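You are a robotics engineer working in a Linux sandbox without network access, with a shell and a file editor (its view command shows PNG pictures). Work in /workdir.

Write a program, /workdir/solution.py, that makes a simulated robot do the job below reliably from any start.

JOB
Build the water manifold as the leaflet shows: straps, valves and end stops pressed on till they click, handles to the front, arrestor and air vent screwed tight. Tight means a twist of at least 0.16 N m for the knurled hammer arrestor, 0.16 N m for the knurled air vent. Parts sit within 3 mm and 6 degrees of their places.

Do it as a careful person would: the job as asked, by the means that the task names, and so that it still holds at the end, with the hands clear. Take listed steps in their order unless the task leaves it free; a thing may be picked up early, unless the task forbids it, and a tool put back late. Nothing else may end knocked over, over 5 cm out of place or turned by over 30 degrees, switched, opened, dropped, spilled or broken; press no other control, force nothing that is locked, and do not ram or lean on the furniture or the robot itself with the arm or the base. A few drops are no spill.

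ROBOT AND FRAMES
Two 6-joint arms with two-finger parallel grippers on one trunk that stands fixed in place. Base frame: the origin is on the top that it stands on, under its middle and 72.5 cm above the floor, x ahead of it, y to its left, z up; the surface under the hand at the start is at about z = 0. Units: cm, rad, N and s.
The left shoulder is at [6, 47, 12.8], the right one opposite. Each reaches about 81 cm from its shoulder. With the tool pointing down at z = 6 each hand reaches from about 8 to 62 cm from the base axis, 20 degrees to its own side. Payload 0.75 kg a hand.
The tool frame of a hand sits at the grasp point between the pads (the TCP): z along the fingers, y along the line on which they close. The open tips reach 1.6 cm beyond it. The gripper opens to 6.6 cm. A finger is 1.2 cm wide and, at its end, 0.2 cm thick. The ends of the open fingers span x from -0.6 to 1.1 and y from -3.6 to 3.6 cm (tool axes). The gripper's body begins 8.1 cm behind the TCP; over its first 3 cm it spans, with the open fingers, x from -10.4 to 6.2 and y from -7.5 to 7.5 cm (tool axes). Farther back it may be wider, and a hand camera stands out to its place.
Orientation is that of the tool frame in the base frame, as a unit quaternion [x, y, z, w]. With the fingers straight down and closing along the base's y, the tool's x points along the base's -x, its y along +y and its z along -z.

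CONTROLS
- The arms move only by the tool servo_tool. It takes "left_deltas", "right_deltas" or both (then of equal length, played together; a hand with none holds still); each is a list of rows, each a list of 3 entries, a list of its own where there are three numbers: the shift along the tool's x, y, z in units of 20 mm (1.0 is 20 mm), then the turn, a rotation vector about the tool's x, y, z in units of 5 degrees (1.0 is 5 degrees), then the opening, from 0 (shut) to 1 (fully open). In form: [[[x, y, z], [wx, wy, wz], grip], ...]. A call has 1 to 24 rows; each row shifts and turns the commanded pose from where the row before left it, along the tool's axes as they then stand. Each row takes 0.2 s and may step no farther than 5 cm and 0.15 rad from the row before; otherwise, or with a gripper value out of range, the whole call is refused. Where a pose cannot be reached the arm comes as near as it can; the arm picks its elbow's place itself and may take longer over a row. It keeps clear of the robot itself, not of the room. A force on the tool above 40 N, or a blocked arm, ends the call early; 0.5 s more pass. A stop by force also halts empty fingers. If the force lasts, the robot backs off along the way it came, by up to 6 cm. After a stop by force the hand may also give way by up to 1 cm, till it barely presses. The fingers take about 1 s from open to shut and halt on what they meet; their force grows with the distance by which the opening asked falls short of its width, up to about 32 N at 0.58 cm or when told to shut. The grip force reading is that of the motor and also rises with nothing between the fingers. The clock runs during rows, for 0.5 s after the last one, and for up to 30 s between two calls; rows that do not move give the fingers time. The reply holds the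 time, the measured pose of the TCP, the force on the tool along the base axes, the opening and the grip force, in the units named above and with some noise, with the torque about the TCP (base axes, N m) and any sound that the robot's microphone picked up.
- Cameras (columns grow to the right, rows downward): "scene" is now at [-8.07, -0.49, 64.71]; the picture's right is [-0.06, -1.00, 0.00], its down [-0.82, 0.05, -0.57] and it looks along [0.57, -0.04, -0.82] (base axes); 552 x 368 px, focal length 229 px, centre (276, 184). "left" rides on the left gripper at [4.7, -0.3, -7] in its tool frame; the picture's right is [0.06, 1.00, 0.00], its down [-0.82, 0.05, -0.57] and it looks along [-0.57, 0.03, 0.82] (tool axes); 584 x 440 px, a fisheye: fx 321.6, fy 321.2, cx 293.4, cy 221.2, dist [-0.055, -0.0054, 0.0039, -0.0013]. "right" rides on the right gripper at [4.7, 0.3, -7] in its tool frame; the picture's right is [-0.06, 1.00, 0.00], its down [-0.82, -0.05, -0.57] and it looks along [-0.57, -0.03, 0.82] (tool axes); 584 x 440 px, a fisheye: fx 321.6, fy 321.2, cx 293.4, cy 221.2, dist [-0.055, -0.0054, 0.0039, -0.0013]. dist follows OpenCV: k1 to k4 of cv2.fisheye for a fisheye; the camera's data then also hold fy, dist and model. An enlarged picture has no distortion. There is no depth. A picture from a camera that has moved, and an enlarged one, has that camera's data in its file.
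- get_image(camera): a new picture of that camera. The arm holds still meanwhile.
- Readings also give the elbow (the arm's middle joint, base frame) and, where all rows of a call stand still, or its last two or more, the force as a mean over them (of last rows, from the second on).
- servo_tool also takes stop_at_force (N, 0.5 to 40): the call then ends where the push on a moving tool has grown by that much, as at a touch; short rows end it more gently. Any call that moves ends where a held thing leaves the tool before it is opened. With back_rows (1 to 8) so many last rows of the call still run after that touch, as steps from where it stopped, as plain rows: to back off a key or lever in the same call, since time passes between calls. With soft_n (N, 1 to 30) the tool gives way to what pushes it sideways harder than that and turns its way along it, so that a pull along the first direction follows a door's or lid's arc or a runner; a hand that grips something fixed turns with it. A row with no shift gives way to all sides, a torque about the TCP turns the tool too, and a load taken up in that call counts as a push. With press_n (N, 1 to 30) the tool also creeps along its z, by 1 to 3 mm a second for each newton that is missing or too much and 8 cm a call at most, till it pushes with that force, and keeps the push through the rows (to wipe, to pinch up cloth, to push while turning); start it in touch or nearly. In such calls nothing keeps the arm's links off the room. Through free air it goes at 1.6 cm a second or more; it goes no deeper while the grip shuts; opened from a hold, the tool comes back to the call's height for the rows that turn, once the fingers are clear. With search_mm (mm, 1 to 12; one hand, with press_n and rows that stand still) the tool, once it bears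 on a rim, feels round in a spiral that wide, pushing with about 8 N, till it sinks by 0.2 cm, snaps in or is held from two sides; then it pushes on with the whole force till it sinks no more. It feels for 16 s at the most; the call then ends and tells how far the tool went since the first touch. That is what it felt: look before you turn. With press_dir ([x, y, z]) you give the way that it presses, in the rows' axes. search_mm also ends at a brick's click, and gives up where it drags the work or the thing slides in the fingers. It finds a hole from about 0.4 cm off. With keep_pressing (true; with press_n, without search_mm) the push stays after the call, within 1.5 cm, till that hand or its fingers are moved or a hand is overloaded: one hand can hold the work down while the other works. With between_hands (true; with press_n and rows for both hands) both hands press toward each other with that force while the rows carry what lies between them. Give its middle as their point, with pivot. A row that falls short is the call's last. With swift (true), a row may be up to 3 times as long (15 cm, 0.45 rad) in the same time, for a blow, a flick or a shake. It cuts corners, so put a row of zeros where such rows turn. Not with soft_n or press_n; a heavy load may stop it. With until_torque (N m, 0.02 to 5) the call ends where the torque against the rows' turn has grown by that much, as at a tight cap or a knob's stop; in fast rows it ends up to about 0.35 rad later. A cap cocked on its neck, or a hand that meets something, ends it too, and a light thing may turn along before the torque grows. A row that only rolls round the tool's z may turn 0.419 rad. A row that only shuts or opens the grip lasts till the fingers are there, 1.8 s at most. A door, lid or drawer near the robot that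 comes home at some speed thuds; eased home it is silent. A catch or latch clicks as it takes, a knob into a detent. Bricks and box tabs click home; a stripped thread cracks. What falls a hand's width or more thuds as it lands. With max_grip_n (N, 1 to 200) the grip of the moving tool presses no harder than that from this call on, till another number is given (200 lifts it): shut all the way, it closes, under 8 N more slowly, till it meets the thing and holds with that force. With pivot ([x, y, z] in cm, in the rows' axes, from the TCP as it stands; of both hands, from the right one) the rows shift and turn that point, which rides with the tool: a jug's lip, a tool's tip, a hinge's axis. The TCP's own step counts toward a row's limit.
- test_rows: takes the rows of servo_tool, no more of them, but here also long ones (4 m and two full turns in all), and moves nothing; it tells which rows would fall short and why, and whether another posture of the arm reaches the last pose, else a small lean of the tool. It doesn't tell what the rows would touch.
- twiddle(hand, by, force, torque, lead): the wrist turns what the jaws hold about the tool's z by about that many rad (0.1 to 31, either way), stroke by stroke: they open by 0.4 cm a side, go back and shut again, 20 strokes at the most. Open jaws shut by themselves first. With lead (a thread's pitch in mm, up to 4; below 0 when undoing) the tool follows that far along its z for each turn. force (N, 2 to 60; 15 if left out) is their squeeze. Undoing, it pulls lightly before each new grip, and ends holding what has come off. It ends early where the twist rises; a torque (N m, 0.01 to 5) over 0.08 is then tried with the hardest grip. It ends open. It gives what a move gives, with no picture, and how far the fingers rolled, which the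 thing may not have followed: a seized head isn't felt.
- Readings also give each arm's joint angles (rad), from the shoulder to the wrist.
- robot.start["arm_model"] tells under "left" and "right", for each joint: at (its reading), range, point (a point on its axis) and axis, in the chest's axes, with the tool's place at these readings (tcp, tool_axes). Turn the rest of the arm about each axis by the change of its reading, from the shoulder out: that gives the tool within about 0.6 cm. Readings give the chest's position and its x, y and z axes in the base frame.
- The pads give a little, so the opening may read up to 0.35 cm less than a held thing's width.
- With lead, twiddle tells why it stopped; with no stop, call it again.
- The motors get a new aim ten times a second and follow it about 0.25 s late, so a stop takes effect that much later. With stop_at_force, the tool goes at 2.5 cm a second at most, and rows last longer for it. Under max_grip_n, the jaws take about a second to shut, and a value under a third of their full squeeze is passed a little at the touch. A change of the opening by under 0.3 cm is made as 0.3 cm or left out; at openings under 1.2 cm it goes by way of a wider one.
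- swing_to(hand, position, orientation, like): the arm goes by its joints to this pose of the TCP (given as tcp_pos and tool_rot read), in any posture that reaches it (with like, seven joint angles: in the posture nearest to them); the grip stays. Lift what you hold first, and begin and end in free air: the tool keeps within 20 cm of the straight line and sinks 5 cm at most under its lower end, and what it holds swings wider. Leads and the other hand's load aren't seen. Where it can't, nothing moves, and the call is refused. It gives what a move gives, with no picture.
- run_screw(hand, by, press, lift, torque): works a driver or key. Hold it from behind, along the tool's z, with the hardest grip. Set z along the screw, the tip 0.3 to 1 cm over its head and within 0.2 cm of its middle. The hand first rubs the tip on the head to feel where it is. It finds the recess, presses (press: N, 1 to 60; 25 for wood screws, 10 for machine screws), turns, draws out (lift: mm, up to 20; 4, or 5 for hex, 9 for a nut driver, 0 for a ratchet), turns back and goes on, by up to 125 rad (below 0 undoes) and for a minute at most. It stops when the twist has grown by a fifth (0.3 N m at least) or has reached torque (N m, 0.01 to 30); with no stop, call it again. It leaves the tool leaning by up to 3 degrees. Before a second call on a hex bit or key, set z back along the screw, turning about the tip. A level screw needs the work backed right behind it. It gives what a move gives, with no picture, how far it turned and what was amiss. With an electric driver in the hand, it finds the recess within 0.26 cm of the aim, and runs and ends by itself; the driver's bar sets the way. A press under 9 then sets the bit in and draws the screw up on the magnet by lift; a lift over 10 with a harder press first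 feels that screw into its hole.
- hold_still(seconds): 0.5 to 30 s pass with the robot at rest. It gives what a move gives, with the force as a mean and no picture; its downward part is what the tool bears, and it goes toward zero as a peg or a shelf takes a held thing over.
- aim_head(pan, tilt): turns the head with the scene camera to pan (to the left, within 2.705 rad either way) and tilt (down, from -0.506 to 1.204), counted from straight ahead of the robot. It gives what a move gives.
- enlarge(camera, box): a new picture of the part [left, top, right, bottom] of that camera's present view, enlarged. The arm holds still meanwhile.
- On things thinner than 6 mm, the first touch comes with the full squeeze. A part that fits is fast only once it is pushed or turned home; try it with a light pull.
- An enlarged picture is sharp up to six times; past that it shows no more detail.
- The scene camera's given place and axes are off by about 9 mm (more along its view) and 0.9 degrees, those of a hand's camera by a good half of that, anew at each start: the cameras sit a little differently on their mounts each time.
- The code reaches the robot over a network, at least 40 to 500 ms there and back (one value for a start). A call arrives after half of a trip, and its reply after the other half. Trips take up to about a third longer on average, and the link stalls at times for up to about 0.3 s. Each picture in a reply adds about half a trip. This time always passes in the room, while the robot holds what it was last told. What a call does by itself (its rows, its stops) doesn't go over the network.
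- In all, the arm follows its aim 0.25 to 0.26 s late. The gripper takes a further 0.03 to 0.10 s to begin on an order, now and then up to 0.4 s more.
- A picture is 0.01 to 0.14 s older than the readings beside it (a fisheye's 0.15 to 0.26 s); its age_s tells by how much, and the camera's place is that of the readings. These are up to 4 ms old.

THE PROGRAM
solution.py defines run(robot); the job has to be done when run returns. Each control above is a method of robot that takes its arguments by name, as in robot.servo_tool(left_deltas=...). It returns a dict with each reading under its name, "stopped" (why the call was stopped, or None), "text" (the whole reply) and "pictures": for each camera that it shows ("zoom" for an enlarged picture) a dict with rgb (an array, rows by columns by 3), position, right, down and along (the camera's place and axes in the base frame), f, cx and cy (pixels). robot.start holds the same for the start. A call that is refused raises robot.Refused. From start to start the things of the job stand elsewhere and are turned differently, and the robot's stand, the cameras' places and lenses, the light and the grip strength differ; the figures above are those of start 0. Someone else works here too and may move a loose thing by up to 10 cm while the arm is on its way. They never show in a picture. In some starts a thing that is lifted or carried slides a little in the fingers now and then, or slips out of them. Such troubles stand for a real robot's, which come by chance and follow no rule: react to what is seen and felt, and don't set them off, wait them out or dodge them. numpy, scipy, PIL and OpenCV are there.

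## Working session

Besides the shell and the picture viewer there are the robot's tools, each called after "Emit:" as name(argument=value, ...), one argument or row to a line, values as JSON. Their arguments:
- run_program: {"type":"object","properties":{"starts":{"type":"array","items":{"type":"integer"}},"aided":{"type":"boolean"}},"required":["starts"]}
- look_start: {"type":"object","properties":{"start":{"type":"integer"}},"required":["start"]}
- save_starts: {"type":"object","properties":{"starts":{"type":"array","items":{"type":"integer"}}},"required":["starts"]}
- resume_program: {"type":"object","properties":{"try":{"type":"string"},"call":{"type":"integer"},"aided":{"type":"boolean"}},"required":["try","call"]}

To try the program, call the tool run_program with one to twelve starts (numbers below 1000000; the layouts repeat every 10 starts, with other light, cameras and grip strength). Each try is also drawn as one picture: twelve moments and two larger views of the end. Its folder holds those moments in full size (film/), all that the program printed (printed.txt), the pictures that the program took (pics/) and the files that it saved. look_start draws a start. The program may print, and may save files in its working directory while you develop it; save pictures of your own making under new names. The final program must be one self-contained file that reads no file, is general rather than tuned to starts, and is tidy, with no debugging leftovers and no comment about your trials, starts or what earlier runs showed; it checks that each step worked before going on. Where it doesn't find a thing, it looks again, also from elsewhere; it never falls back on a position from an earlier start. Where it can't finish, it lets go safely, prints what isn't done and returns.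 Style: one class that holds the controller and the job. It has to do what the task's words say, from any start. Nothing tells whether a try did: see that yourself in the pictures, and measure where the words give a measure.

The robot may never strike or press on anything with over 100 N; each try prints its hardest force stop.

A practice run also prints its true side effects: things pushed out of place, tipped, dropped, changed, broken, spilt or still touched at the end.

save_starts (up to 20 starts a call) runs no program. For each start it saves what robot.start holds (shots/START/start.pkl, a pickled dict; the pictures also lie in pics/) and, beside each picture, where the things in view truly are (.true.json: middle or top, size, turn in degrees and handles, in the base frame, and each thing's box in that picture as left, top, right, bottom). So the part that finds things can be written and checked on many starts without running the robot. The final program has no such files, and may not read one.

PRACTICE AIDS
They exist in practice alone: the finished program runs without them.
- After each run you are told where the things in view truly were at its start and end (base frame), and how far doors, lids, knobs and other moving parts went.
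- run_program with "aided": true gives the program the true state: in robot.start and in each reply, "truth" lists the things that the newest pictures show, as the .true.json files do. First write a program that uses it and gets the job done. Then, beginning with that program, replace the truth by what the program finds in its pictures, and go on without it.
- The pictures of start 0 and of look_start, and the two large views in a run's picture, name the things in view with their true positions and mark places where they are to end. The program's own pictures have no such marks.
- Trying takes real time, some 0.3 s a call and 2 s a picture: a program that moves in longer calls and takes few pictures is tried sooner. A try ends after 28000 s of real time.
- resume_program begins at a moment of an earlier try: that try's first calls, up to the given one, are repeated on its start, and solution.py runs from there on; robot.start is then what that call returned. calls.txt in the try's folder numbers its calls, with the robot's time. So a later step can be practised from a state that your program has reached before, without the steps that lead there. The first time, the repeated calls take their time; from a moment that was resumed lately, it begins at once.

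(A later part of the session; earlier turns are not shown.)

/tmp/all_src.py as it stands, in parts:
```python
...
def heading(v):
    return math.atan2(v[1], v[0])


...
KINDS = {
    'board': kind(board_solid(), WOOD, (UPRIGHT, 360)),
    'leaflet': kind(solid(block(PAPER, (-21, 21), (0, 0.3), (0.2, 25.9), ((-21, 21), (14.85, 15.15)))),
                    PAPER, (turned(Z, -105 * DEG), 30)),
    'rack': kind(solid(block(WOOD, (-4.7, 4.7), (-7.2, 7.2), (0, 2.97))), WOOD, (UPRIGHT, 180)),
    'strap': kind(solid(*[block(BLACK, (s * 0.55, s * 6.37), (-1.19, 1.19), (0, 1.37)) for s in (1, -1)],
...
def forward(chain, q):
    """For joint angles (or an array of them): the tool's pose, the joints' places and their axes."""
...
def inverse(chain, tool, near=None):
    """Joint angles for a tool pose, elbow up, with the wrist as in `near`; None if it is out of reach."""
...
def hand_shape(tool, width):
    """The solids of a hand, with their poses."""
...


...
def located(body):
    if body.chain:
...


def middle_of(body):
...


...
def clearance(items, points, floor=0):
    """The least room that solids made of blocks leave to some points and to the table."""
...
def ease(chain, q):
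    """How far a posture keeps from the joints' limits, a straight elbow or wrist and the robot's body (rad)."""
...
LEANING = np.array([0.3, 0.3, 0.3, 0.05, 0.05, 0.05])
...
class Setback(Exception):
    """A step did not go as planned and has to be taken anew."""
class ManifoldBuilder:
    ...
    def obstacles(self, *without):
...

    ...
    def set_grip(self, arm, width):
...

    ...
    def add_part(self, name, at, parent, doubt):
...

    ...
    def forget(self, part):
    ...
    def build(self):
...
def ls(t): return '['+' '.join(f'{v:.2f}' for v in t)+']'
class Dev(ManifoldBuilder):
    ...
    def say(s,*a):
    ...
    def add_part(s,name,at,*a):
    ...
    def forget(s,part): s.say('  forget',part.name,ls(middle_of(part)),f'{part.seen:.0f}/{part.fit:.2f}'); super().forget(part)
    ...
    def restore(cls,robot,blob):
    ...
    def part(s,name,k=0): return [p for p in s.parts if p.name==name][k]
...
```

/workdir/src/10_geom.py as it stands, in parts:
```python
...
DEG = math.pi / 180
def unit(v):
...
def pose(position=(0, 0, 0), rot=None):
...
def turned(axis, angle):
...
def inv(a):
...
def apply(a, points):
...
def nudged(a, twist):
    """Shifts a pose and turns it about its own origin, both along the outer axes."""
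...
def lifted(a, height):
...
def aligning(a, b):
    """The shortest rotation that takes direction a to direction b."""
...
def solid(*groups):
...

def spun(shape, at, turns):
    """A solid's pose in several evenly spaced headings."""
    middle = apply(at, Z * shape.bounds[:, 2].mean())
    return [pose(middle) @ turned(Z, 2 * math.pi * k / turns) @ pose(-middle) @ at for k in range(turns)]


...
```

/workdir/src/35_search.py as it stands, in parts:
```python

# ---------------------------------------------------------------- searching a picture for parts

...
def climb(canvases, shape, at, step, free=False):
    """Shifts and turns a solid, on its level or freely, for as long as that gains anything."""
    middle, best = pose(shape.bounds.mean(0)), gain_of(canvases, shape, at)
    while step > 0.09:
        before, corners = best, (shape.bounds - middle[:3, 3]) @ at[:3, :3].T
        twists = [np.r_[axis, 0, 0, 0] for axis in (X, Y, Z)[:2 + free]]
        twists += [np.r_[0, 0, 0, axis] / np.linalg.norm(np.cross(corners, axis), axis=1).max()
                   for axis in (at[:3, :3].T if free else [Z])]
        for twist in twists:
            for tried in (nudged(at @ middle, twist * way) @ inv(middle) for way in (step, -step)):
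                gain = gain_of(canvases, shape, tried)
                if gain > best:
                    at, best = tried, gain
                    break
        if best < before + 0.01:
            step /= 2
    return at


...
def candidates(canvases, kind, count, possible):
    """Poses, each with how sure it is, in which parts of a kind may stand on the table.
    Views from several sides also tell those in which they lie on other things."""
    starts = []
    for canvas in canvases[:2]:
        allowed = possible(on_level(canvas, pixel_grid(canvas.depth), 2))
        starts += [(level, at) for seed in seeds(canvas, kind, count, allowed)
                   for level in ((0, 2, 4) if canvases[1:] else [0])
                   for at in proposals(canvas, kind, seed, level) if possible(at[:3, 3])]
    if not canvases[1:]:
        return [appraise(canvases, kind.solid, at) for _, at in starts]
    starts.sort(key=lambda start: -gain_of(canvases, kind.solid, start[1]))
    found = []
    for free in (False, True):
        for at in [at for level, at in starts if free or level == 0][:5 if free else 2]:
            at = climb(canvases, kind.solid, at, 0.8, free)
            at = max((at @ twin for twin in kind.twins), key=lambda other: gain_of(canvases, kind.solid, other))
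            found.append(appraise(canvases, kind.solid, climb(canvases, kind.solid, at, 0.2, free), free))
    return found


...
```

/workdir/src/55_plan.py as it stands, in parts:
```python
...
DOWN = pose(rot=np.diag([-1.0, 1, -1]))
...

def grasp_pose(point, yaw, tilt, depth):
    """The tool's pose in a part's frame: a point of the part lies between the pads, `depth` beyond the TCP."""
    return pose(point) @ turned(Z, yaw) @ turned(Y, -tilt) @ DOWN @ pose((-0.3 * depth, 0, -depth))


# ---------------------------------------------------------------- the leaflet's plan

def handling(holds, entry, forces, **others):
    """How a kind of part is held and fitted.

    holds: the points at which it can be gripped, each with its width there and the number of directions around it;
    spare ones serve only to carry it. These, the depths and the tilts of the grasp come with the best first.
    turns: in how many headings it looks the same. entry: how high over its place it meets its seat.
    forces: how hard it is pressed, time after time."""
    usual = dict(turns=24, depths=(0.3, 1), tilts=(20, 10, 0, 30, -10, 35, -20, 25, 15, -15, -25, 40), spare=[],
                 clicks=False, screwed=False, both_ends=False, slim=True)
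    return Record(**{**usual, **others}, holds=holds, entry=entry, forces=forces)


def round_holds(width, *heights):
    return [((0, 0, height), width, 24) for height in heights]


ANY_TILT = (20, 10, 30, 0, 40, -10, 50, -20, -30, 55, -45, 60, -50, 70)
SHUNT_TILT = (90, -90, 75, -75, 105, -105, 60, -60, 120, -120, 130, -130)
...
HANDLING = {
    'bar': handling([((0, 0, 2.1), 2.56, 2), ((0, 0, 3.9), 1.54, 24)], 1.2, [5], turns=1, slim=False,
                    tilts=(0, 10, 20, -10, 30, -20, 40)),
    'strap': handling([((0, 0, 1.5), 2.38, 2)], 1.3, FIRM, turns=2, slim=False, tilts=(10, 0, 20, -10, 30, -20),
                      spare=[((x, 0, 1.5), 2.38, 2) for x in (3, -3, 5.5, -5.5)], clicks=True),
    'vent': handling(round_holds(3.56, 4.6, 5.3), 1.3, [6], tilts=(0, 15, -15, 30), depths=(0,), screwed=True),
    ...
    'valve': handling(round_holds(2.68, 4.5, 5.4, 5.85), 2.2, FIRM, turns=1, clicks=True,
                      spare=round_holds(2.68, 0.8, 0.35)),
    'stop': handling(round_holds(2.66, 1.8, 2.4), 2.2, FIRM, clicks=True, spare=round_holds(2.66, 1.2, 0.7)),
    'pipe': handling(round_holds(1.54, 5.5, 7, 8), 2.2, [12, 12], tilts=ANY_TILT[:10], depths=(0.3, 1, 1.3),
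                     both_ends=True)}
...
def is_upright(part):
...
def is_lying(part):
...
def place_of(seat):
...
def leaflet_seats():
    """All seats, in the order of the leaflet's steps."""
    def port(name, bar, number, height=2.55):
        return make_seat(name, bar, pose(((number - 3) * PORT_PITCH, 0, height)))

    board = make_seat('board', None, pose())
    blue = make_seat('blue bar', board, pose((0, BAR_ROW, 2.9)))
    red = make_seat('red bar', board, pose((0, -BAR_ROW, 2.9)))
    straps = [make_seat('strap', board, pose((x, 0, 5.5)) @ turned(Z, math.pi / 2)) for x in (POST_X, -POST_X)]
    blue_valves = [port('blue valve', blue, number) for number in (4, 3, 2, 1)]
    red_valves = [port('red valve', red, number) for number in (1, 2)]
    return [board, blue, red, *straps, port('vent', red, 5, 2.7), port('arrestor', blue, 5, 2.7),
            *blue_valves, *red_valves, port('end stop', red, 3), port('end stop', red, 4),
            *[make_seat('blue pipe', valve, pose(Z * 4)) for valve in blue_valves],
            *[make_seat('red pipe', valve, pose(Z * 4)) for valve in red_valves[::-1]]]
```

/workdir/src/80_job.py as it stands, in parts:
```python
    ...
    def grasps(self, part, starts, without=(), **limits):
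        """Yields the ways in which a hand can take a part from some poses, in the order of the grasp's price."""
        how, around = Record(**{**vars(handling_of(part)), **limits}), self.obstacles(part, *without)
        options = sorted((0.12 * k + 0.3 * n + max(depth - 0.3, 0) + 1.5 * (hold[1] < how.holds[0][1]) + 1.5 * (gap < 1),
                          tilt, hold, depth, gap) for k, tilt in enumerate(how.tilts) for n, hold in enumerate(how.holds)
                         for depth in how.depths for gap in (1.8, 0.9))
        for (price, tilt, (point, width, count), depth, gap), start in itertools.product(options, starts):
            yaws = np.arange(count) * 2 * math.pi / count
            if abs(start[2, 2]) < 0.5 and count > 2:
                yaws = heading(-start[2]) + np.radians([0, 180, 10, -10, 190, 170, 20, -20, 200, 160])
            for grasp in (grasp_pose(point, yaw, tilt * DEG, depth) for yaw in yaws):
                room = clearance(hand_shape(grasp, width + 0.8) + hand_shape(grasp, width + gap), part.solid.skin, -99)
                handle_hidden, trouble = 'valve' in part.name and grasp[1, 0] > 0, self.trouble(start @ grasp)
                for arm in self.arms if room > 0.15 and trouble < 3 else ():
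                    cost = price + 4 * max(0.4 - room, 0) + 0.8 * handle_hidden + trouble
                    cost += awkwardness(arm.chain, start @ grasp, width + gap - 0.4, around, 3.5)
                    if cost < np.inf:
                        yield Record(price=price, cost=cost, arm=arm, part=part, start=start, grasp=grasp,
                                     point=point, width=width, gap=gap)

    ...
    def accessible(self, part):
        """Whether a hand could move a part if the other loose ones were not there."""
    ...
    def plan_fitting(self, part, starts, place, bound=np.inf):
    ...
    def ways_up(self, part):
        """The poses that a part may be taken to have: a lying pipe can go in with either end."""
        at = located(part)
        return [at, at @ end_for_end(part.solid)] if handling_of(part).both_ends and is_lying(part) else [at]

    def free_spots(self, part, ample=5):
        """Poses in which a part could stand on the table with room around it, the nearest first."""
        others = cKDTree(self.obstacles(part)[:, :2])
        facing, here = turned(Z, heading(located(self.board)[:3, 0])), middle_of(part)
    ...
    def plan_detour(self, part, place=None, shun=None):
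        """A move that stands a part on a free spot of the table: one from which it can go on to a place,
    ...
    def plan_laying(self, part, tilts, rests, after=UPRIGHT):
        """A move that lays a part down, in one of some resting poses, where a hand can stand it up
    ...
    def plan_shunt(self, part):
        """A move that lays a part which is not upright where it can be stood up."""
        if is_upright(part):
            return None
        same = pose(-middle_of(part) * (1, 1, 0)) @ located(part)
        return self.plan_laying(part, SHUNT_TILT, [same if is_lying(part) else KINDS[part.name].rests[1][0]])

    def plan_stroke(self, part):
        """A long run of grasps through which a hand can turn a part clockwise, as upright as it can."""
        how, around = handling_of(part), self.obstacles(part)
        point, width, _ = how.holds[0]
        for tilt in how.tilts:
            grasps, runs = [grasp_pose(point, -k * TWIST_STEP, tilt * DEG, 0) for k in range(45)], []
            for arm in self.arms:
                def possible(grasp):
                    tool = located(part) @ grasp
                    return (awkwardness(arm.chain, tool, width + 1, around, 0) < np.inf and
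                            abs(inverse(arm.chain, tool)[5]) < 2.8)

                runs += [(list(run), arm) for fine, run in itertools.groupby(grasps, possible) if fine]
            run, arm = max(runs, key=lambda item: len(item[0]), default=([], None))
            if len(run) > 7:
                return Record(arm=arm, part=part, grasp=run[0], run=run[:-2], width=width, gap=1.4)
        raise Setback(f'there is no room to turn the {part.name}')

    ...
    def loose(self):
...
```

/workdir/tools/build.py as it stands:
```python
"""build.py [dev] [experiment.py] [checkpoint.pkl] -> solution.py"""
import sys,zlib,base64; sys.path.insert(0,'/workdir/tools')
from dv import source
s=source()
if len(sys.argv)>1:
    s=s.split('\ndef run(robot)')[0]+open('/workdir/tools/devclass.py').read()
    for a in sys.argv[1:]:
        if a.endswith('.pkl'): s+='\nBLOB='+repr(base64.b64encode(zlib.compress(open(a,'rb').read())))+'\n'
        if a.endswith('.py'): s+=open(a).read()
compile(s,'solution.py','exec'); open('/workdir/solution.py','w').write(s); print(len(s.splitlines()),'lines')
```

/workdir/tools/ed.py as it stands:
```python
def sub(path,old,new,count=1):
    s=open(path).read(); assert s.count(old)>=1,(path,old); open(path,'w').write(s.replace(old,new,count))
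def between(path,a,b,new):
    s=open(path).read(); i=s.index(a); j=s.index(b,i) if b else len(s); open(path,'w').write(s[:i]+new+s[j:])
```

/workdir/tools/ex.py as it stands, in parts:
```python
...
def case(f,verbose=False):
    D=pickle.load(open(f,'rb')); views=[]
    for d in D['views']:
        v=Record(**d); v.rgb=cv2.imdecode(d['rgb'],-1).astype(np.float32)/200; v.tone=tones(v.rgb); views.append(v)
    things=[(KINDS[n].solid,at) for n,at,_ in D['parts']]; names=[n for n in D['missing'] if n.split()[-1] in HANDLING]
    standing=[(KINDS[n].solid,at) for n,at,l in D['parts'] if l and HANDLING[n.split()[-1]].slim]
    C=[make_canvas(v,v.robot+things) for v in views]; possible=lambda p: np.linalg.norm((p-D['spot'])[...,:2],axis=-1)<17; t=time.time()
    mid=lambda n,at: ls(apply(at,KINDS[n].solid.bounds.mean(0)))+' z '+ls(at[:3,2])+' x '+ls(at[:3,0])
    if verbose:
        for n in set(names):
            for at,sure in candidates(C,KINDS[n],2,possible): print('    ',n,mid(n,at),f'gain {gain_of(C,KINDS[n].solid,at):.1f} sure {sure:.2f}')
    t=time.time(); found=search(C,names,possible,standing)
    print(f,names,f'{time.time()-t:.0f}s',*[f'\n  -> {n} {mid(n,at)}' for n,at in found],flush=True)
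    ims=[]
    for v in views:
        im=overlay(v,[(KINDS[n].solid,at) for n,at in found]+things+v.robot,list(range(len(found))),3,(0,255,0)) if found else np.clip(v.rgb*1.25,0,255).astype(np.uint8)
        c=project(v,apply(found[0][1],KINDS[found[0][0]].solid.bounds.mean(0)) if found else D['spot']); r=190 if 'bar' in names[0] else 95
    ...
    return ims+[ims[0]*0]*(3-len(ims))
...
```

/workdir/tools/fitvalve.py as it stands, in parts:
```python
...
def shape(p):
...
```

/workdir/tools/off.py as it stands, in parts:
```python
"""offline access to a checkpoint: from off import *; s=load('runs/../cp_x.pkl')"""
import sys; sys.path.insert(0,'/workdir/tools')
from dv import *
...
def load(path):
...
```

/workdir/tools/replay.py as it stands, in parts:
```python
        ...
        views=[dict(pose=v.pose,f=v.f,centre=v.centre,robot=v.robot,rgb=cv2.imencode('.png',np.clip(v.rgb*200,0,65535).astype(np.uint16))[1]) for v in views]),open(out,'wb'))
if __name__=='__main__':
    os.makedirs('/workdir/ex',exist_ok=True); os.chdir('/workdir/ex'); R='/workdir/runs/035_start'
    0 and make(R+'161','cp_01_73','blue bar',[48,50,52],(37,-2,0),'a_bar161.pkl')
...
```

View /tmp/a.png

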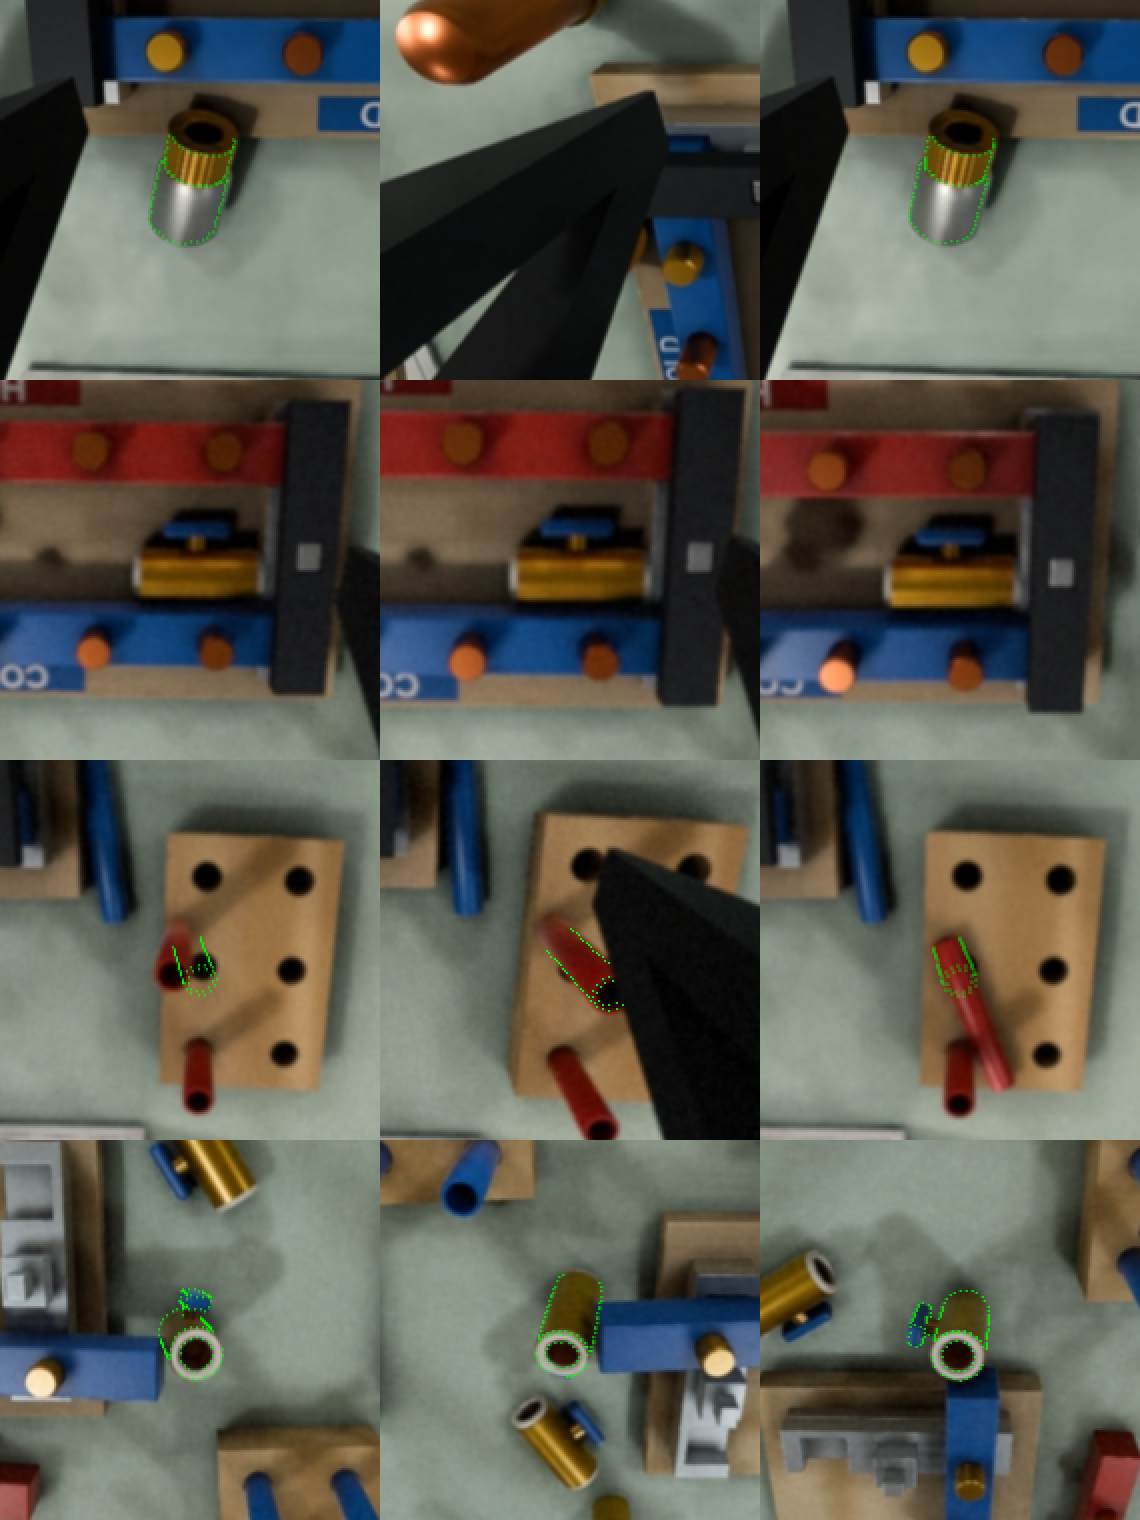

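View /tmp/b.png

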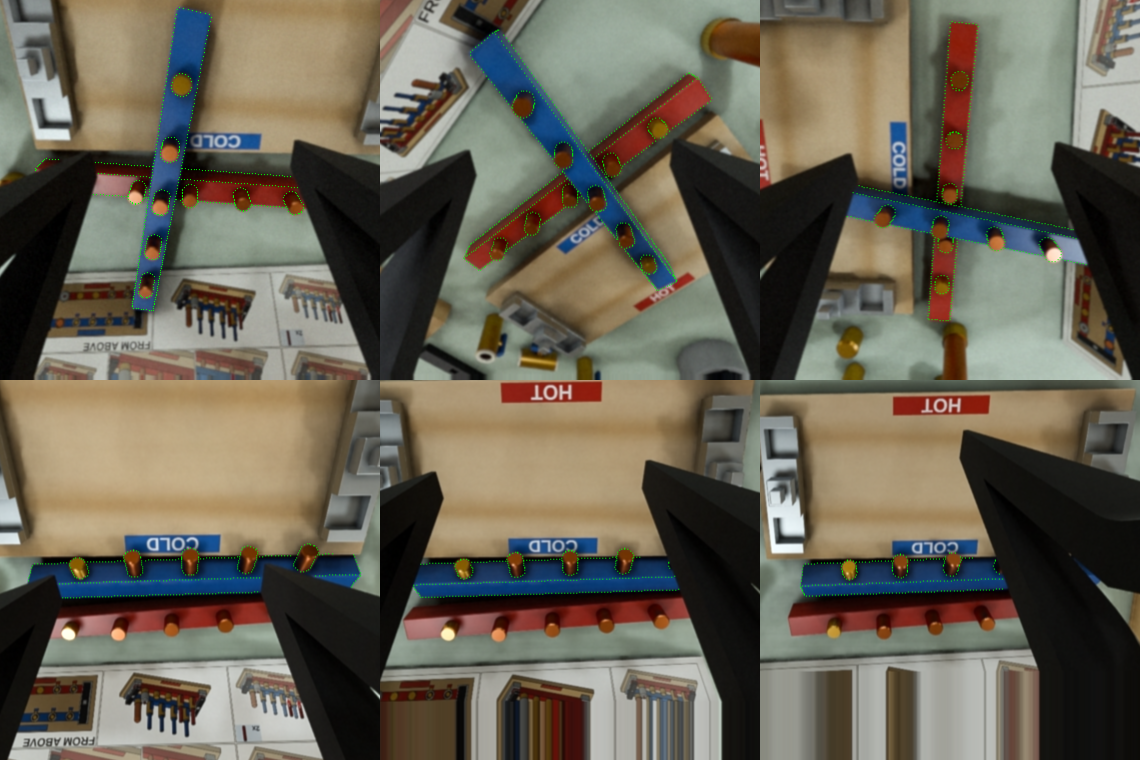

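```bash
cd /workdir && sed -n '/^def aligning/,/^def heading/p;/^def skin/,/^def spun/p' src/10_geom.py && python3 - <<'E'
import sys; sys.path.insert(0,'tools')
from ed import *
sub('src/10_geom.py','def spun(shape','''def lowest(shape, at):
    return (shape.skin @ at[2, :3]).min() + at[2, 3]


def spun(shape''')
f='src/35_search.py'
sub(f,'''            for tried in (nudged(at @ middle, twist * way) @ inv(middle) for way in (step, -step)):
                gain''','''            for tried in (nudged(at @ middle, twist * way) @ inv(middle) for way in (step, -step)):
                tried = lifted(tried, max(-0.1 - lowest(shape, tried), 0) * free)
                gain''')
sub(f,"[:5 if free else 2]","[:7 if free else 2]")
f='src/55_plan.py'
between(f,'def grasp_pose(','# ------------------------------------------------------------'+'---- the leaflet','''def grasp_pose(point, yaw, tilt, depth, roll=0.0):
    """The tool's pose in a part's frame: a point of the part lies between the pads, `depth` beyond the TCP."""
    return pose(point) @ turned(Z, yaw) @ turned(Y, -tilt) @ DOWN @ turned(Z, roll) @ pose((-0.3 * depth, 0, -depth))


''')
sub(f,'''    holds: the points at which it can be gripped, each with its width there and the number of directions around it;
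    spare ones serve only to carry it. These, the depths and the tilts of the grasp come with the best first.''',
'''    holds: where it can be gripped; spare ones serve only to carry it. These, the depths and the tilts of the grasp
    come with the best first.''')
between(f,'def round_holds','ANY_TILT','''def hold(point, width, count=24, roll=0.0):
    """A point to grip, the width there, the number of directions around it, and the hand's roll away from level."""
    return point, width, count, roll


def round_holds(width, *heights):
    return [hold((0, 0, height), width) for height in heights]


''')
sub(f,"[((0, 0, 2.1), 2.56, 2), ((0, 0, 3.9), 1.54, 24)]","[hold((0, 0, 2.1), 2.56, 2), hold((0, 0, 3.9), 1.54)]")
sub(f,"[((0, 0, 1.5), 2.38, 2)]","[hold((0, 0, 1.5), 2.38, 2)]")
sub(f,"[((x, 0, 1.5), 2.38, 2) for x","[hold((x, 0, 1.5), 2.38, 2) for x")
sub(f,"spare=round_holds(2.68, 0.8, 0.35)),","spare=[*round_holds(2.68, 0.8, 0.35), hold((0, -2.4, 3.1), 3.1, roll=math.pi / 2)]),")
sub(f,"FIRM, clicks=True, spare=round_holds(2.66, 1.2, 0.7)),","FIRM, clicks=True,\n                     spare=[*round_holds(2.66, 1.2, 0.7), hold((0, 0, 1.5), 2.97, roll=math.pi / 2)]),")
f='src/80_job.py'
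sub(f,'''                         for depth in how.depths for gap in (1.8, 0.9))
        for (price, tilt, (point, width, count), depth, gap), start''','''                         for depth in how.depths for gap in (1.8, 0.9) if abs(tilt) == 90 or not hold[3])
        for (price, tilt, (point, width, count, roll), depth, gap), start''')
sub(f,"grasp_pose(point, yaw, tilt * DEG, depth) for","grasp_pose(point, yaw, tilt * DEG, depth, roll) for")
sub(f,"point, width, _ = how.holds[0]","point, width, *_ = how.holds[0]")
sub(f,"both_ends and is_lying(part) else [at]","both_ends and not is_upright(part) else [at]")
between(f,"        same = pose(-middle_of(part)","    def plan_stroke",'''        at = located(part)
        level = pose(rot=aligning(at[:3, 2], unit(at[:3, 2] * (1, 1, 0) + 1e-9)) @ at[:3, :3])
        level = pose(-apply(level, part.solid.bounds.mean(0)) * (1, 1, 0) - Z * lowest(part.solid, level)) @ level
        return self.plan_laying(part, SHUNT_TILT, [level])

''')
E
cat > /tmp/t13.py <<'E'
import sys; sys.path.insert(0,'/workdir/tools')
from off import *
os.chdir('/tmp')
def tilt(g): return round(math.degrees(math.atan2(math.hypot(g[0,2],g[1,2]),-g[2,2])))
def chain(s,part,seat):
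    t=time.time(); out=[]
    for k in range(4):
        if m:=s.plan_fitting(part,s.ways_up(part),place_of(seat)): out.append(f'fit{m.cost:.1f}/{tilt(m.grasp)}/{m.width}'); break
        m=s.plan_detour(part,place_of(seat)); w='detour'
        if not m: m=s.plan_shunt(part); w='shunt'
        if not m: out.append('NONE acc=%s'%s.accessible(part)); break
        out.append(f'{w}{m.cost:.1f}/{tilt(m.grasp)}/{m.width}'); part.local=m.goal
    print(part.name,*out,f'{time.time()-t:.0f}s',flush=True)
def put(s,name,mid,z,x):
    for p in s.loose():
        if p.name==name: s.forget(p)
    z=unit(np.array(z,float)); x=unit(x-z*(z@x)); at=pose(rot=np.c_[x,np.cross(z,x),z]); at=pose(np.array(mid)-apply(at,KINDS[name].solid.bounds.mean(0)))@at
    return s.add_part(name,at,None,LEANING)
if __name__=='__main__':
  R='/workdir/runs/035_start'
  if sys.argv[1]=='0':
    s=load(R+'161/cp_01_73.pkl'); chain(s,put(s,'blue bar',(37.33,-2.27,2.16),(-0.86,-0.04,0.51),(0.04,-1,0)),s.seats[1])
    s=load(R+'161/cp_01_38.pkl'); s.forget(s.part('blue bar')); s.part('red bar').local=pose((42.78,-4,0))@turned(Z,-84*DEG); chain(s,put(s,'blue bar',(37.33,-2.27,2.16),(-0.86,-0.04,0.51),(0.04,-1,0)),s.seats[1])
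    s=load(R+'160/cp_02_116.pkl'); chain(s,put(s,'red bar',(41.7,1.7,2.16),(-0.86,0,0.51),(0,-1,0)),s.seats[2])
    s=load(R+'160/cp_02_116.pkl'); chain(s,put(s,'red bar',(46,1.7,1.28),(1,0,0),(0,-1,0)),s.seats[2])
    s=load(R+'160/cp_02_116.pkl'); chain(s,put(s,'red bar',(46,1.7,1.28),(-1,0,0),(0,-1,0)),s.seats[2])
  else:
    s=load(R+'169/cp_10_654.pkl'); chain(s,put(s,'blue valve',(17.9,5.2,2.98),(0,1,0),(0.29,0,0.96)),s.seats[10])
    s=load(R+'169/cp_10_654.pkl'); chain(s,put(s,'blue valve',(17.9,-2,2.98),(0,1,0),(0.29,0,0.96)),s.seats[10])
    s=load(R+'169/cp_08_396.pkl'); chain(s,put(s,'blue valve',(17.9,-2,2.98),(0,1,0),(0.29,0,0.96)),s.seats[8])
    s=load(R+'169/cp_05_240.pkl'); chain(s,put(s,'vent',(27.6,-16.1,2.4),(0.9,-0.27,-0.35),(0,0.76,-0.65)),s.seats[5])
E
(OMP_NUM_THREADS=1 timeout 550 python3 /tmp/t13.py 0 > /tmp/o1.txt 2>&1 &); OMP_NUM_THREADS=1 timeout 550 python3 /tmp/t13.py 1; sleep 20; cat /tmp/o1.txt
```

```text
def aligning(a, b):
    """The shortest rotation that takes direction a to direction b."""
    axis = np.cross(a, b)
    return exp_rot(unit(axis) * math.atan2(np.linalg.norm(axis), a @ b))


def heading(v):
def skin(shape, spacing=0.7):
    """Points all over the surface of a solid."""
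    def fractions(length):
        return np.linspace(0, 1, 2 + int(length / spacing))[:, None]

    points = []
    for a, b, c, d in shape.blocks[:, BLOCK_FACES].reshape(-1, 4, 3):
        u, v = fractions(np.linalg.norm(b - a)), fractions(np.linalg.norm(d - a))[:, None]
        points.append((a + (b - a) * u) * (1 - v) + (d + (c - d) * u) * v)
    for *frame, length, r0, r1 in shape.cones:
        turn, v = fractions(2 * math.pi * max(r0, r1)) * 2 * math.pi, fractions(length)[:, None]
        ring = (X * np.cos(turn) + Y * np.sin(turn)) @ aligning(Z, np.array(frame[3:])).T
        points.append(frame[:3] + v * length * frame[3:] + ring * (r0 + (r1 - r0) * v))
    points = np.concatenate([p.reshape(-1, 3) for p in points])
    return points[np.unique(np.round(points / (spacing / 2)), axis=0, return_index=True)[1]]


def spun(shape, at, turns):
blue valve NONE acc=False 12s
blue valve NONE acc=False 10s
blue valve NONE acc=False 10s
vent shunt0.8/90/3.56 detour2.0/55/3.56 fit0.4/15/3.56 7s
blue bar fit4.5/30/1.54 1s
Traceback (most recent call last):
  File "/tmp/t13.py", line 23, in <module>
    s=load(R+'161/cp_01_38.pkl'); s.forget(s.part('blue bar')); s.part('red bar').local=pose((42.78,-4,0))@turned(Z,-84*DEG); chain(s,put(s,'blue bar',(37.33,-2.27,2.16),(-0.86,-0.04,0.51),(0.04,-1,0)),s.seats[1])
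                                           ~~~~~~^^^^^^^^^^^^
  File "/tmp/all_src.py", line 2309, in part
    def part(s,name,k=0): return [p for p in s.parts if p.name==name][k]
                                 ~~~~~~~~~~~~~~~~~~~~~~~~~~~~~~~~~~~~^^^
IndexError: list index out of range
```

```bash
cd /workdir && cat > /tmp/t14.py <<'E'
exec(open('/tmp/t13.py').read().split("if __name__")[0])
R='/workdir/runs/035_start'
s=load(R+'169/cp_08_396.pkl'); p=put(s,'blue valve',(17.9,-2,2.98),(0,1,0),(-0.29,0,0.96)); st=located(p); print(st, located(s.board)[:3,3])
around=s.obstacles(p)
for tl in (90,-90):
 for depth in (0.3,1):
  for yaw in heading(-st[2])+np.radians([0,180,10,-10,190,170,20,-20]):
    g=grasp_pose((0,-2.4,3.1),yaw,tl*DEG,depth,math.pi/2); T=st@g
    if T[2,2]>-0.5: continue
    print(tl,depth,round(yaw/DEG),ls(T[:3,3]),ls(T[:3,0]),ls(T[:3,1]),'part',round(clearance(hand_shape(g,3.9)+hand_shape(g,4),p.solid.skin,-99),2),'room',round(clearance(hand_shape(T,3.6),around),2),[round(ease(a.chain,inverse(a.chain,T)),2) for a in s.arms])
E
OMP_NUM_THREADS=1 python3 /tmp/t14.py; sed -i "s/s.forget(s.part('blue bar')); //; s/(0.29,0,0.96)/(-0.29,0,0.96)/" /tmp/t13.py;  OMP_NUM_THREADS=1 timeout 500 python3 /tmp/t13.py 0
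```

```text
[[-0.29  0.96  0.   18.53]
 [ 0.    0.    1.   -5.1 ]
 [ 0.96  0.29  0.    3.15]
 [ 0.    0.    0.    1.  ]] [16.7  -5.12  0.16]
90 0.3 -163 [16.32 -2.00 2.76] [-1.00 -0.00 0.00] [-0.00 1.00 -0.00] part -0.01 room -0.39 [np.float64(-0.15), np.float64(-0.11)]
90 0.3 -153 [16.37 -2.00 2.74] [-0.98 -0.00 0.17] [-0.00 1.00 -0.00] part -0.26 room -0.43 [np.float64(0.05), np.float64(0.11)]
90 0.3 -173 [16.27 -2.00 2.77] [-0.98 -0.00 -0.17] [-0.00 1.00 -0.00] part 0.22 room -0.98 [np.float64(-0.36), np.float64(-0.34)]
90 0.3 -143 [16.42 -2.00 2.71] [-0.94 -0.00 0.34] [-0.00 1.00 -0.00] part -0.54 room -0.89 [np.float64(0.24), np.float64(0.31)]
90 0.3 -183 [16.21 -2.00 2.77] [-0.94 -0.00 -0.34] [-0.00 1.00 -0.00] part 0.37 room -1.21 [np.float64(-0.57), np.float64(-0.56)]
90 1 -163 [16.53 -2.00 3.46] [-1.00 -0.00 0.00] [-0.00 1.00 -0.00] part 0.02 room 0.07 [np.float64(-0.14), np.float64(-0.1)]
90 1 -153 [16.70 -2.00 3.39] [-0.98 -0.00 0.17] [-0.00 1.00 -0.00] part -0.2 room -0.61 [np.float64(0.07), np.float64(0.13)]
90 1 -173 [16.35 -2.00 3.49] [-0.98 -0.00 -0.17] [-0.00 1.00 -0.00] part 0.25 room -0.88 [np.float64(-0.36), np.float64(-0.33)]
90 1 -143 [16.86 -2.00 3.29] [-0.94 -0.00 0.34] [-0.00 1.00 -0.00] part -0.49 room -0.69 [np.float64(0.27), np.float64(0.33)]
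90 1 -183 [16.17 -2.00 3.50] [-0.94 -0.00 -0.34] [-0.00 1.00 -0.00] part 0.4 room -1.25 [np.float64(-0.57), np.float64(-0.57)]
-90 0.3 17 [16.14 -2.00 2.76] [1.00 0.00 0.00] [0.00 -1.00 0.00] part -0.25 room 0.09 [np.float64(-0.16), np.float64(-0.12)]
-90 0.3 27 [16.20 -2.00 2.77] [0.98 0.00 -0.17] [0.00 -1.00 0.00] part -0.47 room -0.43 [np.float64(0.04), np.float64(0.1)]
-90 0.3 7 [16.09 -2.00 2.74] [0.98 0.00 0.17] [0.00 -1.00 0.00] part -0.07 room -0.47 [np.float64(-0.37), np.float64(-0.35)]
-90 1 17 [15.93 -2.00 3.46] [1.00 0.00 0.00] [0.00 -1.00 0.00] part 0.09 room 0.07 [np.float64(-0.17), np.float64(-0.14)]
-90 1 27 [16.11 -2.00 3.49] [0.98 0.00 -0.17] [0.00 -1.00 0.00] part -0.14 room -0.4 [np.float64(0.04), np.float64(0.09)]
-90 1 7 [15.76 -2.00 3.39] [0.98 0.00 0.17] [0.00 -1.00 0.00] part 0.27 room -0.72 [np.float64(-0.39), np.float64(-0.37)]
blue bar fit4.5/30/1.54 1s
blue bar fit4.7/30/1.54 1s
red bar detour4.3/55/1.54 fit3.3/30/1.54 7s
red bar shunt5.1/90/1.54 detour4.2/50/1.54 fit4.2/20/1.54 7s
red bar shunt3.0/75/1.54 detour4.0/55/1.54 fit3.3/30/1.54 9s
```

```bash
cd /workdir && sed -i 's/hold((0, -2.4, 3.1), 3.1/hold((0, -2.55, 3.1), 3.1/' src/55_plan.py && cat > exp/e17.py <<'E'

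# drop test: the fingers let go once per seat while carrying
class Drop(Dev):
    dropped=(); rng=None; FIRST=1; looks=0; SHARE=0.6
    def follow(s,arm,postures):
        if s.rng is None: s.rng=np.random.default_rng(int(abs(s.robot.start['left_tcp_pos'][0])*1000+s.robot.start['pictures']['scene']['rgb'].mean()*100))
        k=s.seats.index(s.seat) if s.seat else 0
        if arm.load and arm.grip==0 and k not in s.dropped and k>=s.FIRST and len(postures)>3:
            if np.linalg.norm(forward(arm.chain,np.array(postures[-1]))[0][:2,3]-located(arm)[:2,3])>4:
                s.dropped+=(k,); n=max(1,int(len(postures)*s.rng.uniform(0.15,0.85)))
                if s.rng.random()<s.SHARE or k<3:
                    super().follow(arm,postures[:n]); s.say('DROP',arm.load.name,ls(middle_of(arm.load)))
                    s.set_grip(arm,arm.width+1); s.set_grip(arm,0); raise Setback('test drop')
        super().follow(arm,postures)
    def attempt(s,seat):
        if seat.tries==0: s.looks=0
        if seat.tries>=4:
            s.say('SKIP',seat.name,[(t['name'],t.get('centre')) for t in s.truth or [] if seat.name.split()[-1] in t['name']]); print('skipped',seat.name)
            seat.done=True
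            for o in s.seats:
                if (o.base is seat or s.seats.index(seat)<3) and not seat.part: o.done=True
            return
        super().attempt(seat)
    def examine(s,*a):
        s.looks+=1
        if s.looks<7: super().examine(*a)
def run(robot):
    s=Drop.restore(robot,BLOB) if 'BLOB' in globals() else Drop(robot)
    try: s.build()
    except Exception: s.say(traceback.format_exc()); raise
E
cd tools; OMP_NUM_THREADS=1 python3 ex.py ex/b_vent169.pkl ex/f_valve166.pkl ex/c_trough169.pkl; cd ..; cp -r src src_bak_037; python3 tools/build.py dev exp/e17.py
```

```text
ex/b_vent169.pkl ['vent'] 4s 
  -> vent [27.60 -15.81 2.72] z [0.87 -0.26 -0.43] x [-0.35 0.30 -0.89]
ex/f_valve166.pkl ['blue valve'] 5s 
  -> blue valve [30.11 17.49 3.16] z [-0.08 0.14 0.99] x [-0.15 -0.98 0.13]
ex/c_trough169.pkl ['blue valve'] 7s
2345 lines
```

Emit:
run_program(
  starts=[170,176,171,177],
  aided=true,
)

```text
start 170: the program ran to its end; ended at 3414 s after 1511 calls; force stops 0; side effects: manifold hot pipe1 on the floor; picture: runs/037_start170/film.png
truly, at the start (base frame, cm): blue manifold bar middle [51.1, -7.0, 2.4], turned -90.0 degrees; blue pex pipe middle [43.0, 32.7, 4.9], turned -90.0 degrees; blue pex pipe middle [48.0, 32.7, 4.9], turned -90.0 degrees; blue pex pipe middle [53.0, 32.8, 4.9], turned -90.0 degrees; blue pex pipe middle [43.0, 27.7, 4.9], turned -90.0 degrees; red manifold bar middle [44.5, 1.5, 2.4], turned -87.0 degrees; red pex pipe middle [48.0, 27.7, 4.9], turned -90.0 degrees; red pex pipe middle [53.0, 27.8, 4.9], turned -90.0 degrees; blue shut-off valve middle [19.9, 21.1, 3.1], turned -82.0 degrees; blue shut-off valve middle [25.6, 27.8, 3.1], turned -75.0 degrees; blue shut-off valve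 middle [16.6, 26.7, 3.1], turned -68.0 degrees; blue shut-off valve middle [32.9, 25.1, 3.1], turned -98.0 degrees; knurled hammer arrestor middle [41.7, -25.2, 5.4], turned -74.0 degrees; red shut-off valve middle [17.1, -17.0, 3.1], turned -81.0 degrees; red shut-off valve middle [23.1, -31.4, 3.1], turned -83.0 degrees; brass end stop middle [23.3, -24.1, 1.5], turned -93.0 degrees
truly, at the end (base frame, cm): blue manifold bar middle [36.2, -0.1, 5.4], turned -90.0 degrees; blue pex pipe middle [33.6, -1.5, 2.8], turned -173.0 degrees; blue pex pipe middle [36.2, -5.5, 14.1], turned -105.0 degrees; blue pex pipe middle [36.3, 5.3, 14.1], turned 87.0 degrees; blue pex pipe middle [36.2, -0.1, 14.1], turned -140.0 degrees; red manifold bar middle [27.8, -0.1, 5.4], turned -90.0 degrees; red pex pipe middle [27.8, 5.3, 14.1], turned 17.0 degrees; red pex pipe middle [9.3, 52.3, -71.7], turned 109.0 degrees; blue shut-off valve middle [35.5, -0.1, 8.7], turned -91.0 degrees; blue shut-off valve middle [35.6, 5.3, 8.7], turned -90.0 degrees; blue shut-off valve middle [31.5, 9.8, 3.2], turned 6.0 degrees; blue shut-off valve middle [35.5, -5.5, 8.7], turned -91.0 degrees; knurled hammer arrestor middle [36.1, -10.9, 11.0], turned -60.0 degrees; red shut-off valve middle [27.1, 5.3, 8.7], turned -89.0 degrees; red shut-off valve middle [27.1, 10.7, 8.7], turned -90.0 degrees; brass end stop middle [27.8, -0.1, 7.1], turned -48.0 degrees
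blue bar: test drop
red bar: test drop
strap: test drop
strap: test drop
strap: the grip missed the strap
strap: the strap is not home
strap: the strap is not home
skipped strap
vent: test drop
vent: the arm was stopped on its way
arrestor: test drop
blue valve: the arm was stopped on its way
blue valve: test drop
blue valve: test drop
blue valve: no hand can get at the blue valve
blue valve: no hand can get at the blue valve
blue valve: no hand can get at the blue valve
skipped blue valve
red valve: test drop
red valve: the red valve is not home
red valve: the red valve is not home
red valve: the red valve is not home
skipped red valve
end stop: test drop
end stop: no hand can get at the end stop
end stop: no hand can get at the end stop
end stop: no hand can get at the end stop
end stop: no hand can get at the end stop
skipped end stop
blue pipe: test drop
blue pipe: test drop
red pipe: test drop
red pipe: the red pipe has not stayed in its place
red pipe: the red pipe is not home
red pipe: the red pipe has not stayed in its place
skipped red pipe
red pipe: no red pipe is to be seen
red pipe: no red pipe is to be seen
red pipe: no red pipe is to be seen
red pipe: no red pipe is to be seen
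skipped red pipe
The manifold is built.

start 176: the program ran to its end; ended at 275 s after 127 calls; force stops 2, the hardest at 42 N; side effects: manifold leaflet on the floor; manifold base is still touched; manifold cold is still touched; picture: runs/037_start176/film.png
truly, at the start (base frame, cm): blue manifold bar middle [46.8, -13.0, 2.4], turned 92.0 degrees; blue pex pipe middle [38.9, 26.8, 4.9], turned -87.0 degrees; blue pex pipe middle [43.9, 27.0, 4.9], turned -87.0 degrees; blue pex pipe middle [48.9, 27.2, 4.9], turned -87.0 degrees; blue pex pipe middle [39.1, 21.8, 4.9], turned -87.0 degrees; red manifold bar middle [40.6, -7.0, 2.4], turned -93.0 degrees; red pex pipe middle [44.1, 22.0, 4.9], turned -87.0 degrees; red pex pipe middle [49.1, 22.2, 4.9], turned -87.0 degrees; blue shut-off valve middle [20.9, 18.1, 1.2], turned -57.0 degrees; blue shut-off valve middle [13.1, 14.6, 3.1], turned -69.0 degrees; blue shut-off valve middle [7.7, 23.1, 3.1], turned -58.0 degrees; blue shut-off valve middle [30.2, 17.3, 3.1], turned -97.0 degrees; knurled hammer arrestor middle [40.6, -27.0, 5.4], turned -73.0 degrees; red shut-off valve middle [11.4, -19.1, 3.1], turned -92.0 degrees; red shut-off valve middle [18.7, -28.5, 3.1], turned -127.0 degrees; brass end stop middle [27.5, -27.6, 1.5], turned -82.0 degrees
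truly, at the end (base frame, cm): blue manifold bar middle [29.4, -3.0, 5.2], turned -129.0 degrees; blue pex pipe middle [38.9, 26.8, 4.9], turned -87.0 degrees; blue pex pipe middle [43.9, 27.0, 4.9], turned -87.0 degrees; blue pex pipe middle [48.9, 27.2, 4.9], turned -87.0 degrees; blue pex pipe middle [39.1, 21.8, 4.9], turned -87.0 degrees; red manifold bar middle [40.0, -8.0, 2.4], turned -92.0 degrees; red pex pipe middle [44.1, 22.0, 4.9], turned -87.0 degrees; red pex pipe middle [49.1, 22.2, 4.9], turned -87.0 degrees; blue shut-off valve middle [20.9, 18.1, 1.2], turned -57.0 degrees; blue shut-off valve middle [13.1, 14.6, 3.1], turned -69.0 degrees; blue shut-off valve middle [7.7, 23.1, 3.1], turned -58.0 degrees; blue shut-off valve middle [30.2, 17.3, 3.1], turned -97.0 degrees; knurled hammer arrestor middle [40.6, -27.0, 5.4], turned -73.0 degrees; red shut-off valve middle [11.4, -19.1, 3.1], turned -92.0 degrees; red shut-off valve middle [18.7, -28.5, 3.1], turned -127.0 degrees; brass end stop middle [27.5, -27.6, 1.5], turned -82.0 degrees
blue bar: test drop
blue bar: the hand does not get to its place
blue bar: the hand does not get to its place
blue bar: the arm was stopped on its way
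skipped blue bar
right hand: the arm was stopped on its way
The manifold is built.

start 171: the program ran to its end; ended at 207 s after 86 calls; force stops 0; side effects: none; picture: runs/037_start171/film.png
truly, at the start (base frame, cm): blue manifold bar middle [44.9, 0.3, 2.4], turned -89.0 degrees; blue pex pipe middle [35.4, 25.8, 4.9], turned -86.0 degrees; blue pex pipe middle [40.4, 26.2, 4.9], turned -86.0 degrees; blue pex pipe middle [45.4, 26.6, 4.9], turned -86.0 degrees; blue pex pipe middle [35.8, 20.9, 4.9], turned -86.0 degrees; red manifold bar middle [39.7, -5.2, 2.4], turned -89.0 degrees; red pex pipe middle [40.8, 21.2, 4.9], turned -86.0 degrees; red pex pipe middle [45.8, 21.6, 4.9], turned -86.0 degrees; blue shut-off valve middle [19.3, 19.9, 3.1], turned -101.0 degrees; blue shut-off valve middle [11.7, 15.8, 3.1], turned -120.0 degrees; blue shut-off valve middle [15.3, 27.4, 1.2], turned -42.0 degrees; blue shut-off valve middle [25.6, 21.9, 3.1], turned -106.0 degrees; knurled hammer arrestor middle [43.3, -27.7, 5.4], turned -72.0 degrees; red shut-off valve middle [23.0, -28.4, 3.1], turned -67.0 degrees; red shut-off valve middle [10.9, -25.4, 3.1], turned -63.0 degrees; brass end stop middle [30.7, -28.8, 1.5], turned -61.0 degrees
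truly, at the end (base frame, cm): blue manifold bar middle [30.3, -5.1, 4.1], turned -90.0 degrees; blue pex pipe middle [35.4, 25.8, 4.9], turned -86.0 degrees; blue pex pipe middle [40.4, 26.2, 4.9], turned -86.0 degrees; blue pex pipe middle [45.4, 26.6, 4.9], turned -86.0 degrees; blue pex pipe middle [35.8, 20.9, 4.9], turned -86.0 degrees; red manifold bar middle [13.6, -5.3, 2.4], turned -90.0 degrees; red pex pipe middle [40.8, 21.2, 4.9], turned -86.0 degrees; red pex pipe middle [45.8, 21.6, 4.9], turned -86.0 degrees; blue shut-off valve middle [19.3, 19.9, 3.1], turned -101.0 degrees; blue shut-off valve middle [11.7, 15.8, 3.1], turned -120.0 degrees; blue shut-off valve middle [15.3, 27.4, 1.2], turned -42.0 degrees; blue shut-off valve middle [25.6, 21.9, 3.1], turned -106.0 degrees; knurled hammer arrestor middle [43.3, -27.7, 5.4], turned -72.0 degrees; red shut-off valve middle [23.0, -28.4, 3.1], turned -67.0 degrees; red shut-off valve middle [10.9, -25.4, 3.1], turned -63.0 degrees; brass end stop middle [30.7, -28.8, 1.5], turned -61.0 degrees
blue bar: test drop
blue bar: no hand can get at the blue bar
blue bar: no hand can get at the blue bar
blue bar: no hand can get at the blue bar
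skipped blue bar
The manifold is built.

start 177: the program ran to its end; ended at 324 s after 127 calls; force stops 0; side effects: manifold hot is still touched; picture: runs/037_start177/film.png
truly, at the start (base frame, cm): blue manifold bar middle [36.1, -4.3, 2.4], turned -90.0 degrees; blue pex pipe middle [24.4, 22.2, 4.9], turned -83.0 degrees; blue pex pipe middle [29.4, 22.8, 4.9], turned -83.0 degrees; blue pex pipe middle [34.4, 23.4, 4.9], turned -83.0 degrees; blue pex pipe middle [25.1, 17.2, 4.9], turned -83.0 degrees; red manifold bar middle [29.8, -3.5, 2.4], turned -87.0 degrees; red pex pipe middle [30.0, 17.8, 4.9], turned -83.0 degrees; red pex pipe middle [35.0, 18.5, 4.9], turned -83.0 degrees; blue shut-off valve middle [7.2, 18.7, 3.1], turned -81.0 degrees; blue shut-off valve middle [13.5, 26.0, 3.1], turned -122.0 degrees; blue shut-off valve middle [2.3, 26.4, 3.1], turned -86.0 degrees; blue shut-off valve middle [17.8, 16.8, 3.1], turned -91.0 degrees; knurled hammer arrestor middle [31.8, -30.2, 1.5], turned -101.0 degrees; red shut-off valve middle [0.5, -27.9, 3.1], turned -60.0 degrees; red shut-off valve middle [10.7, -29.6, 3.1], turned -77.0 degrees; brass end stop middle [20.4, -26.3, 1.5], turned -96.0 degrees
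truly, at the end (base frame, cm): blue manifold bar middle [21.2, -4.9, 5.4], turned -90.0 degrees; blue pex pipe middle [24.4, 22.2, 4.9], turned -83.0 degrees; blue pex pipe middle [29.4, 22.8, 4.9], turned -83.0 degrees; blue pex pipe middle [34.4, 23.4, 4.9], turned -83.0 degrees; blue pex pipe middle [25.1, 17.2, 4.9], turned -83.0 degrees; red manifold bar middle [5.5, -4.4, 3.1], turned -105.0 degrees; red pex pipe middle [30.0, 17.8, 4.9], turned -83.0 degrees; red pex pipe middle [35.0, 18.5, 4.9], turned -83.0 degrees; blue shut-off valve middle [7.2, 18.7, 3.1], turned -81.0 degrees; blue shut-off valve middle [13.5, 26.0, 3.1], turned -122.0 degrees; blue shut-off valve middle [2.3, 26.4, 3.1], turned -86.0 degrees; blue shut-off valve middle [17.8, 16.8, 3.1], turned -91.0 degrees; knurled hammer arrestor middle [31.8, -30.2, 1.5], turned -101.0 degrees; red shut-off valve middle [0.5, -27.9, 3.1], turned -60.0 degrees; red shut-off valve middle [10.7, -29.6, 3.1], turned -77.0 degrees; brass end stop middle [20.4, -26.3, 1.5], turned -96.0 degrees
blue bar: test drop
red bar: test drop
red bar: no hand can get at the red bar
red bar: no hand can get at the red bar
red bar: no hand can get at the red bar
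skipped red bar
The manifold is built.
```

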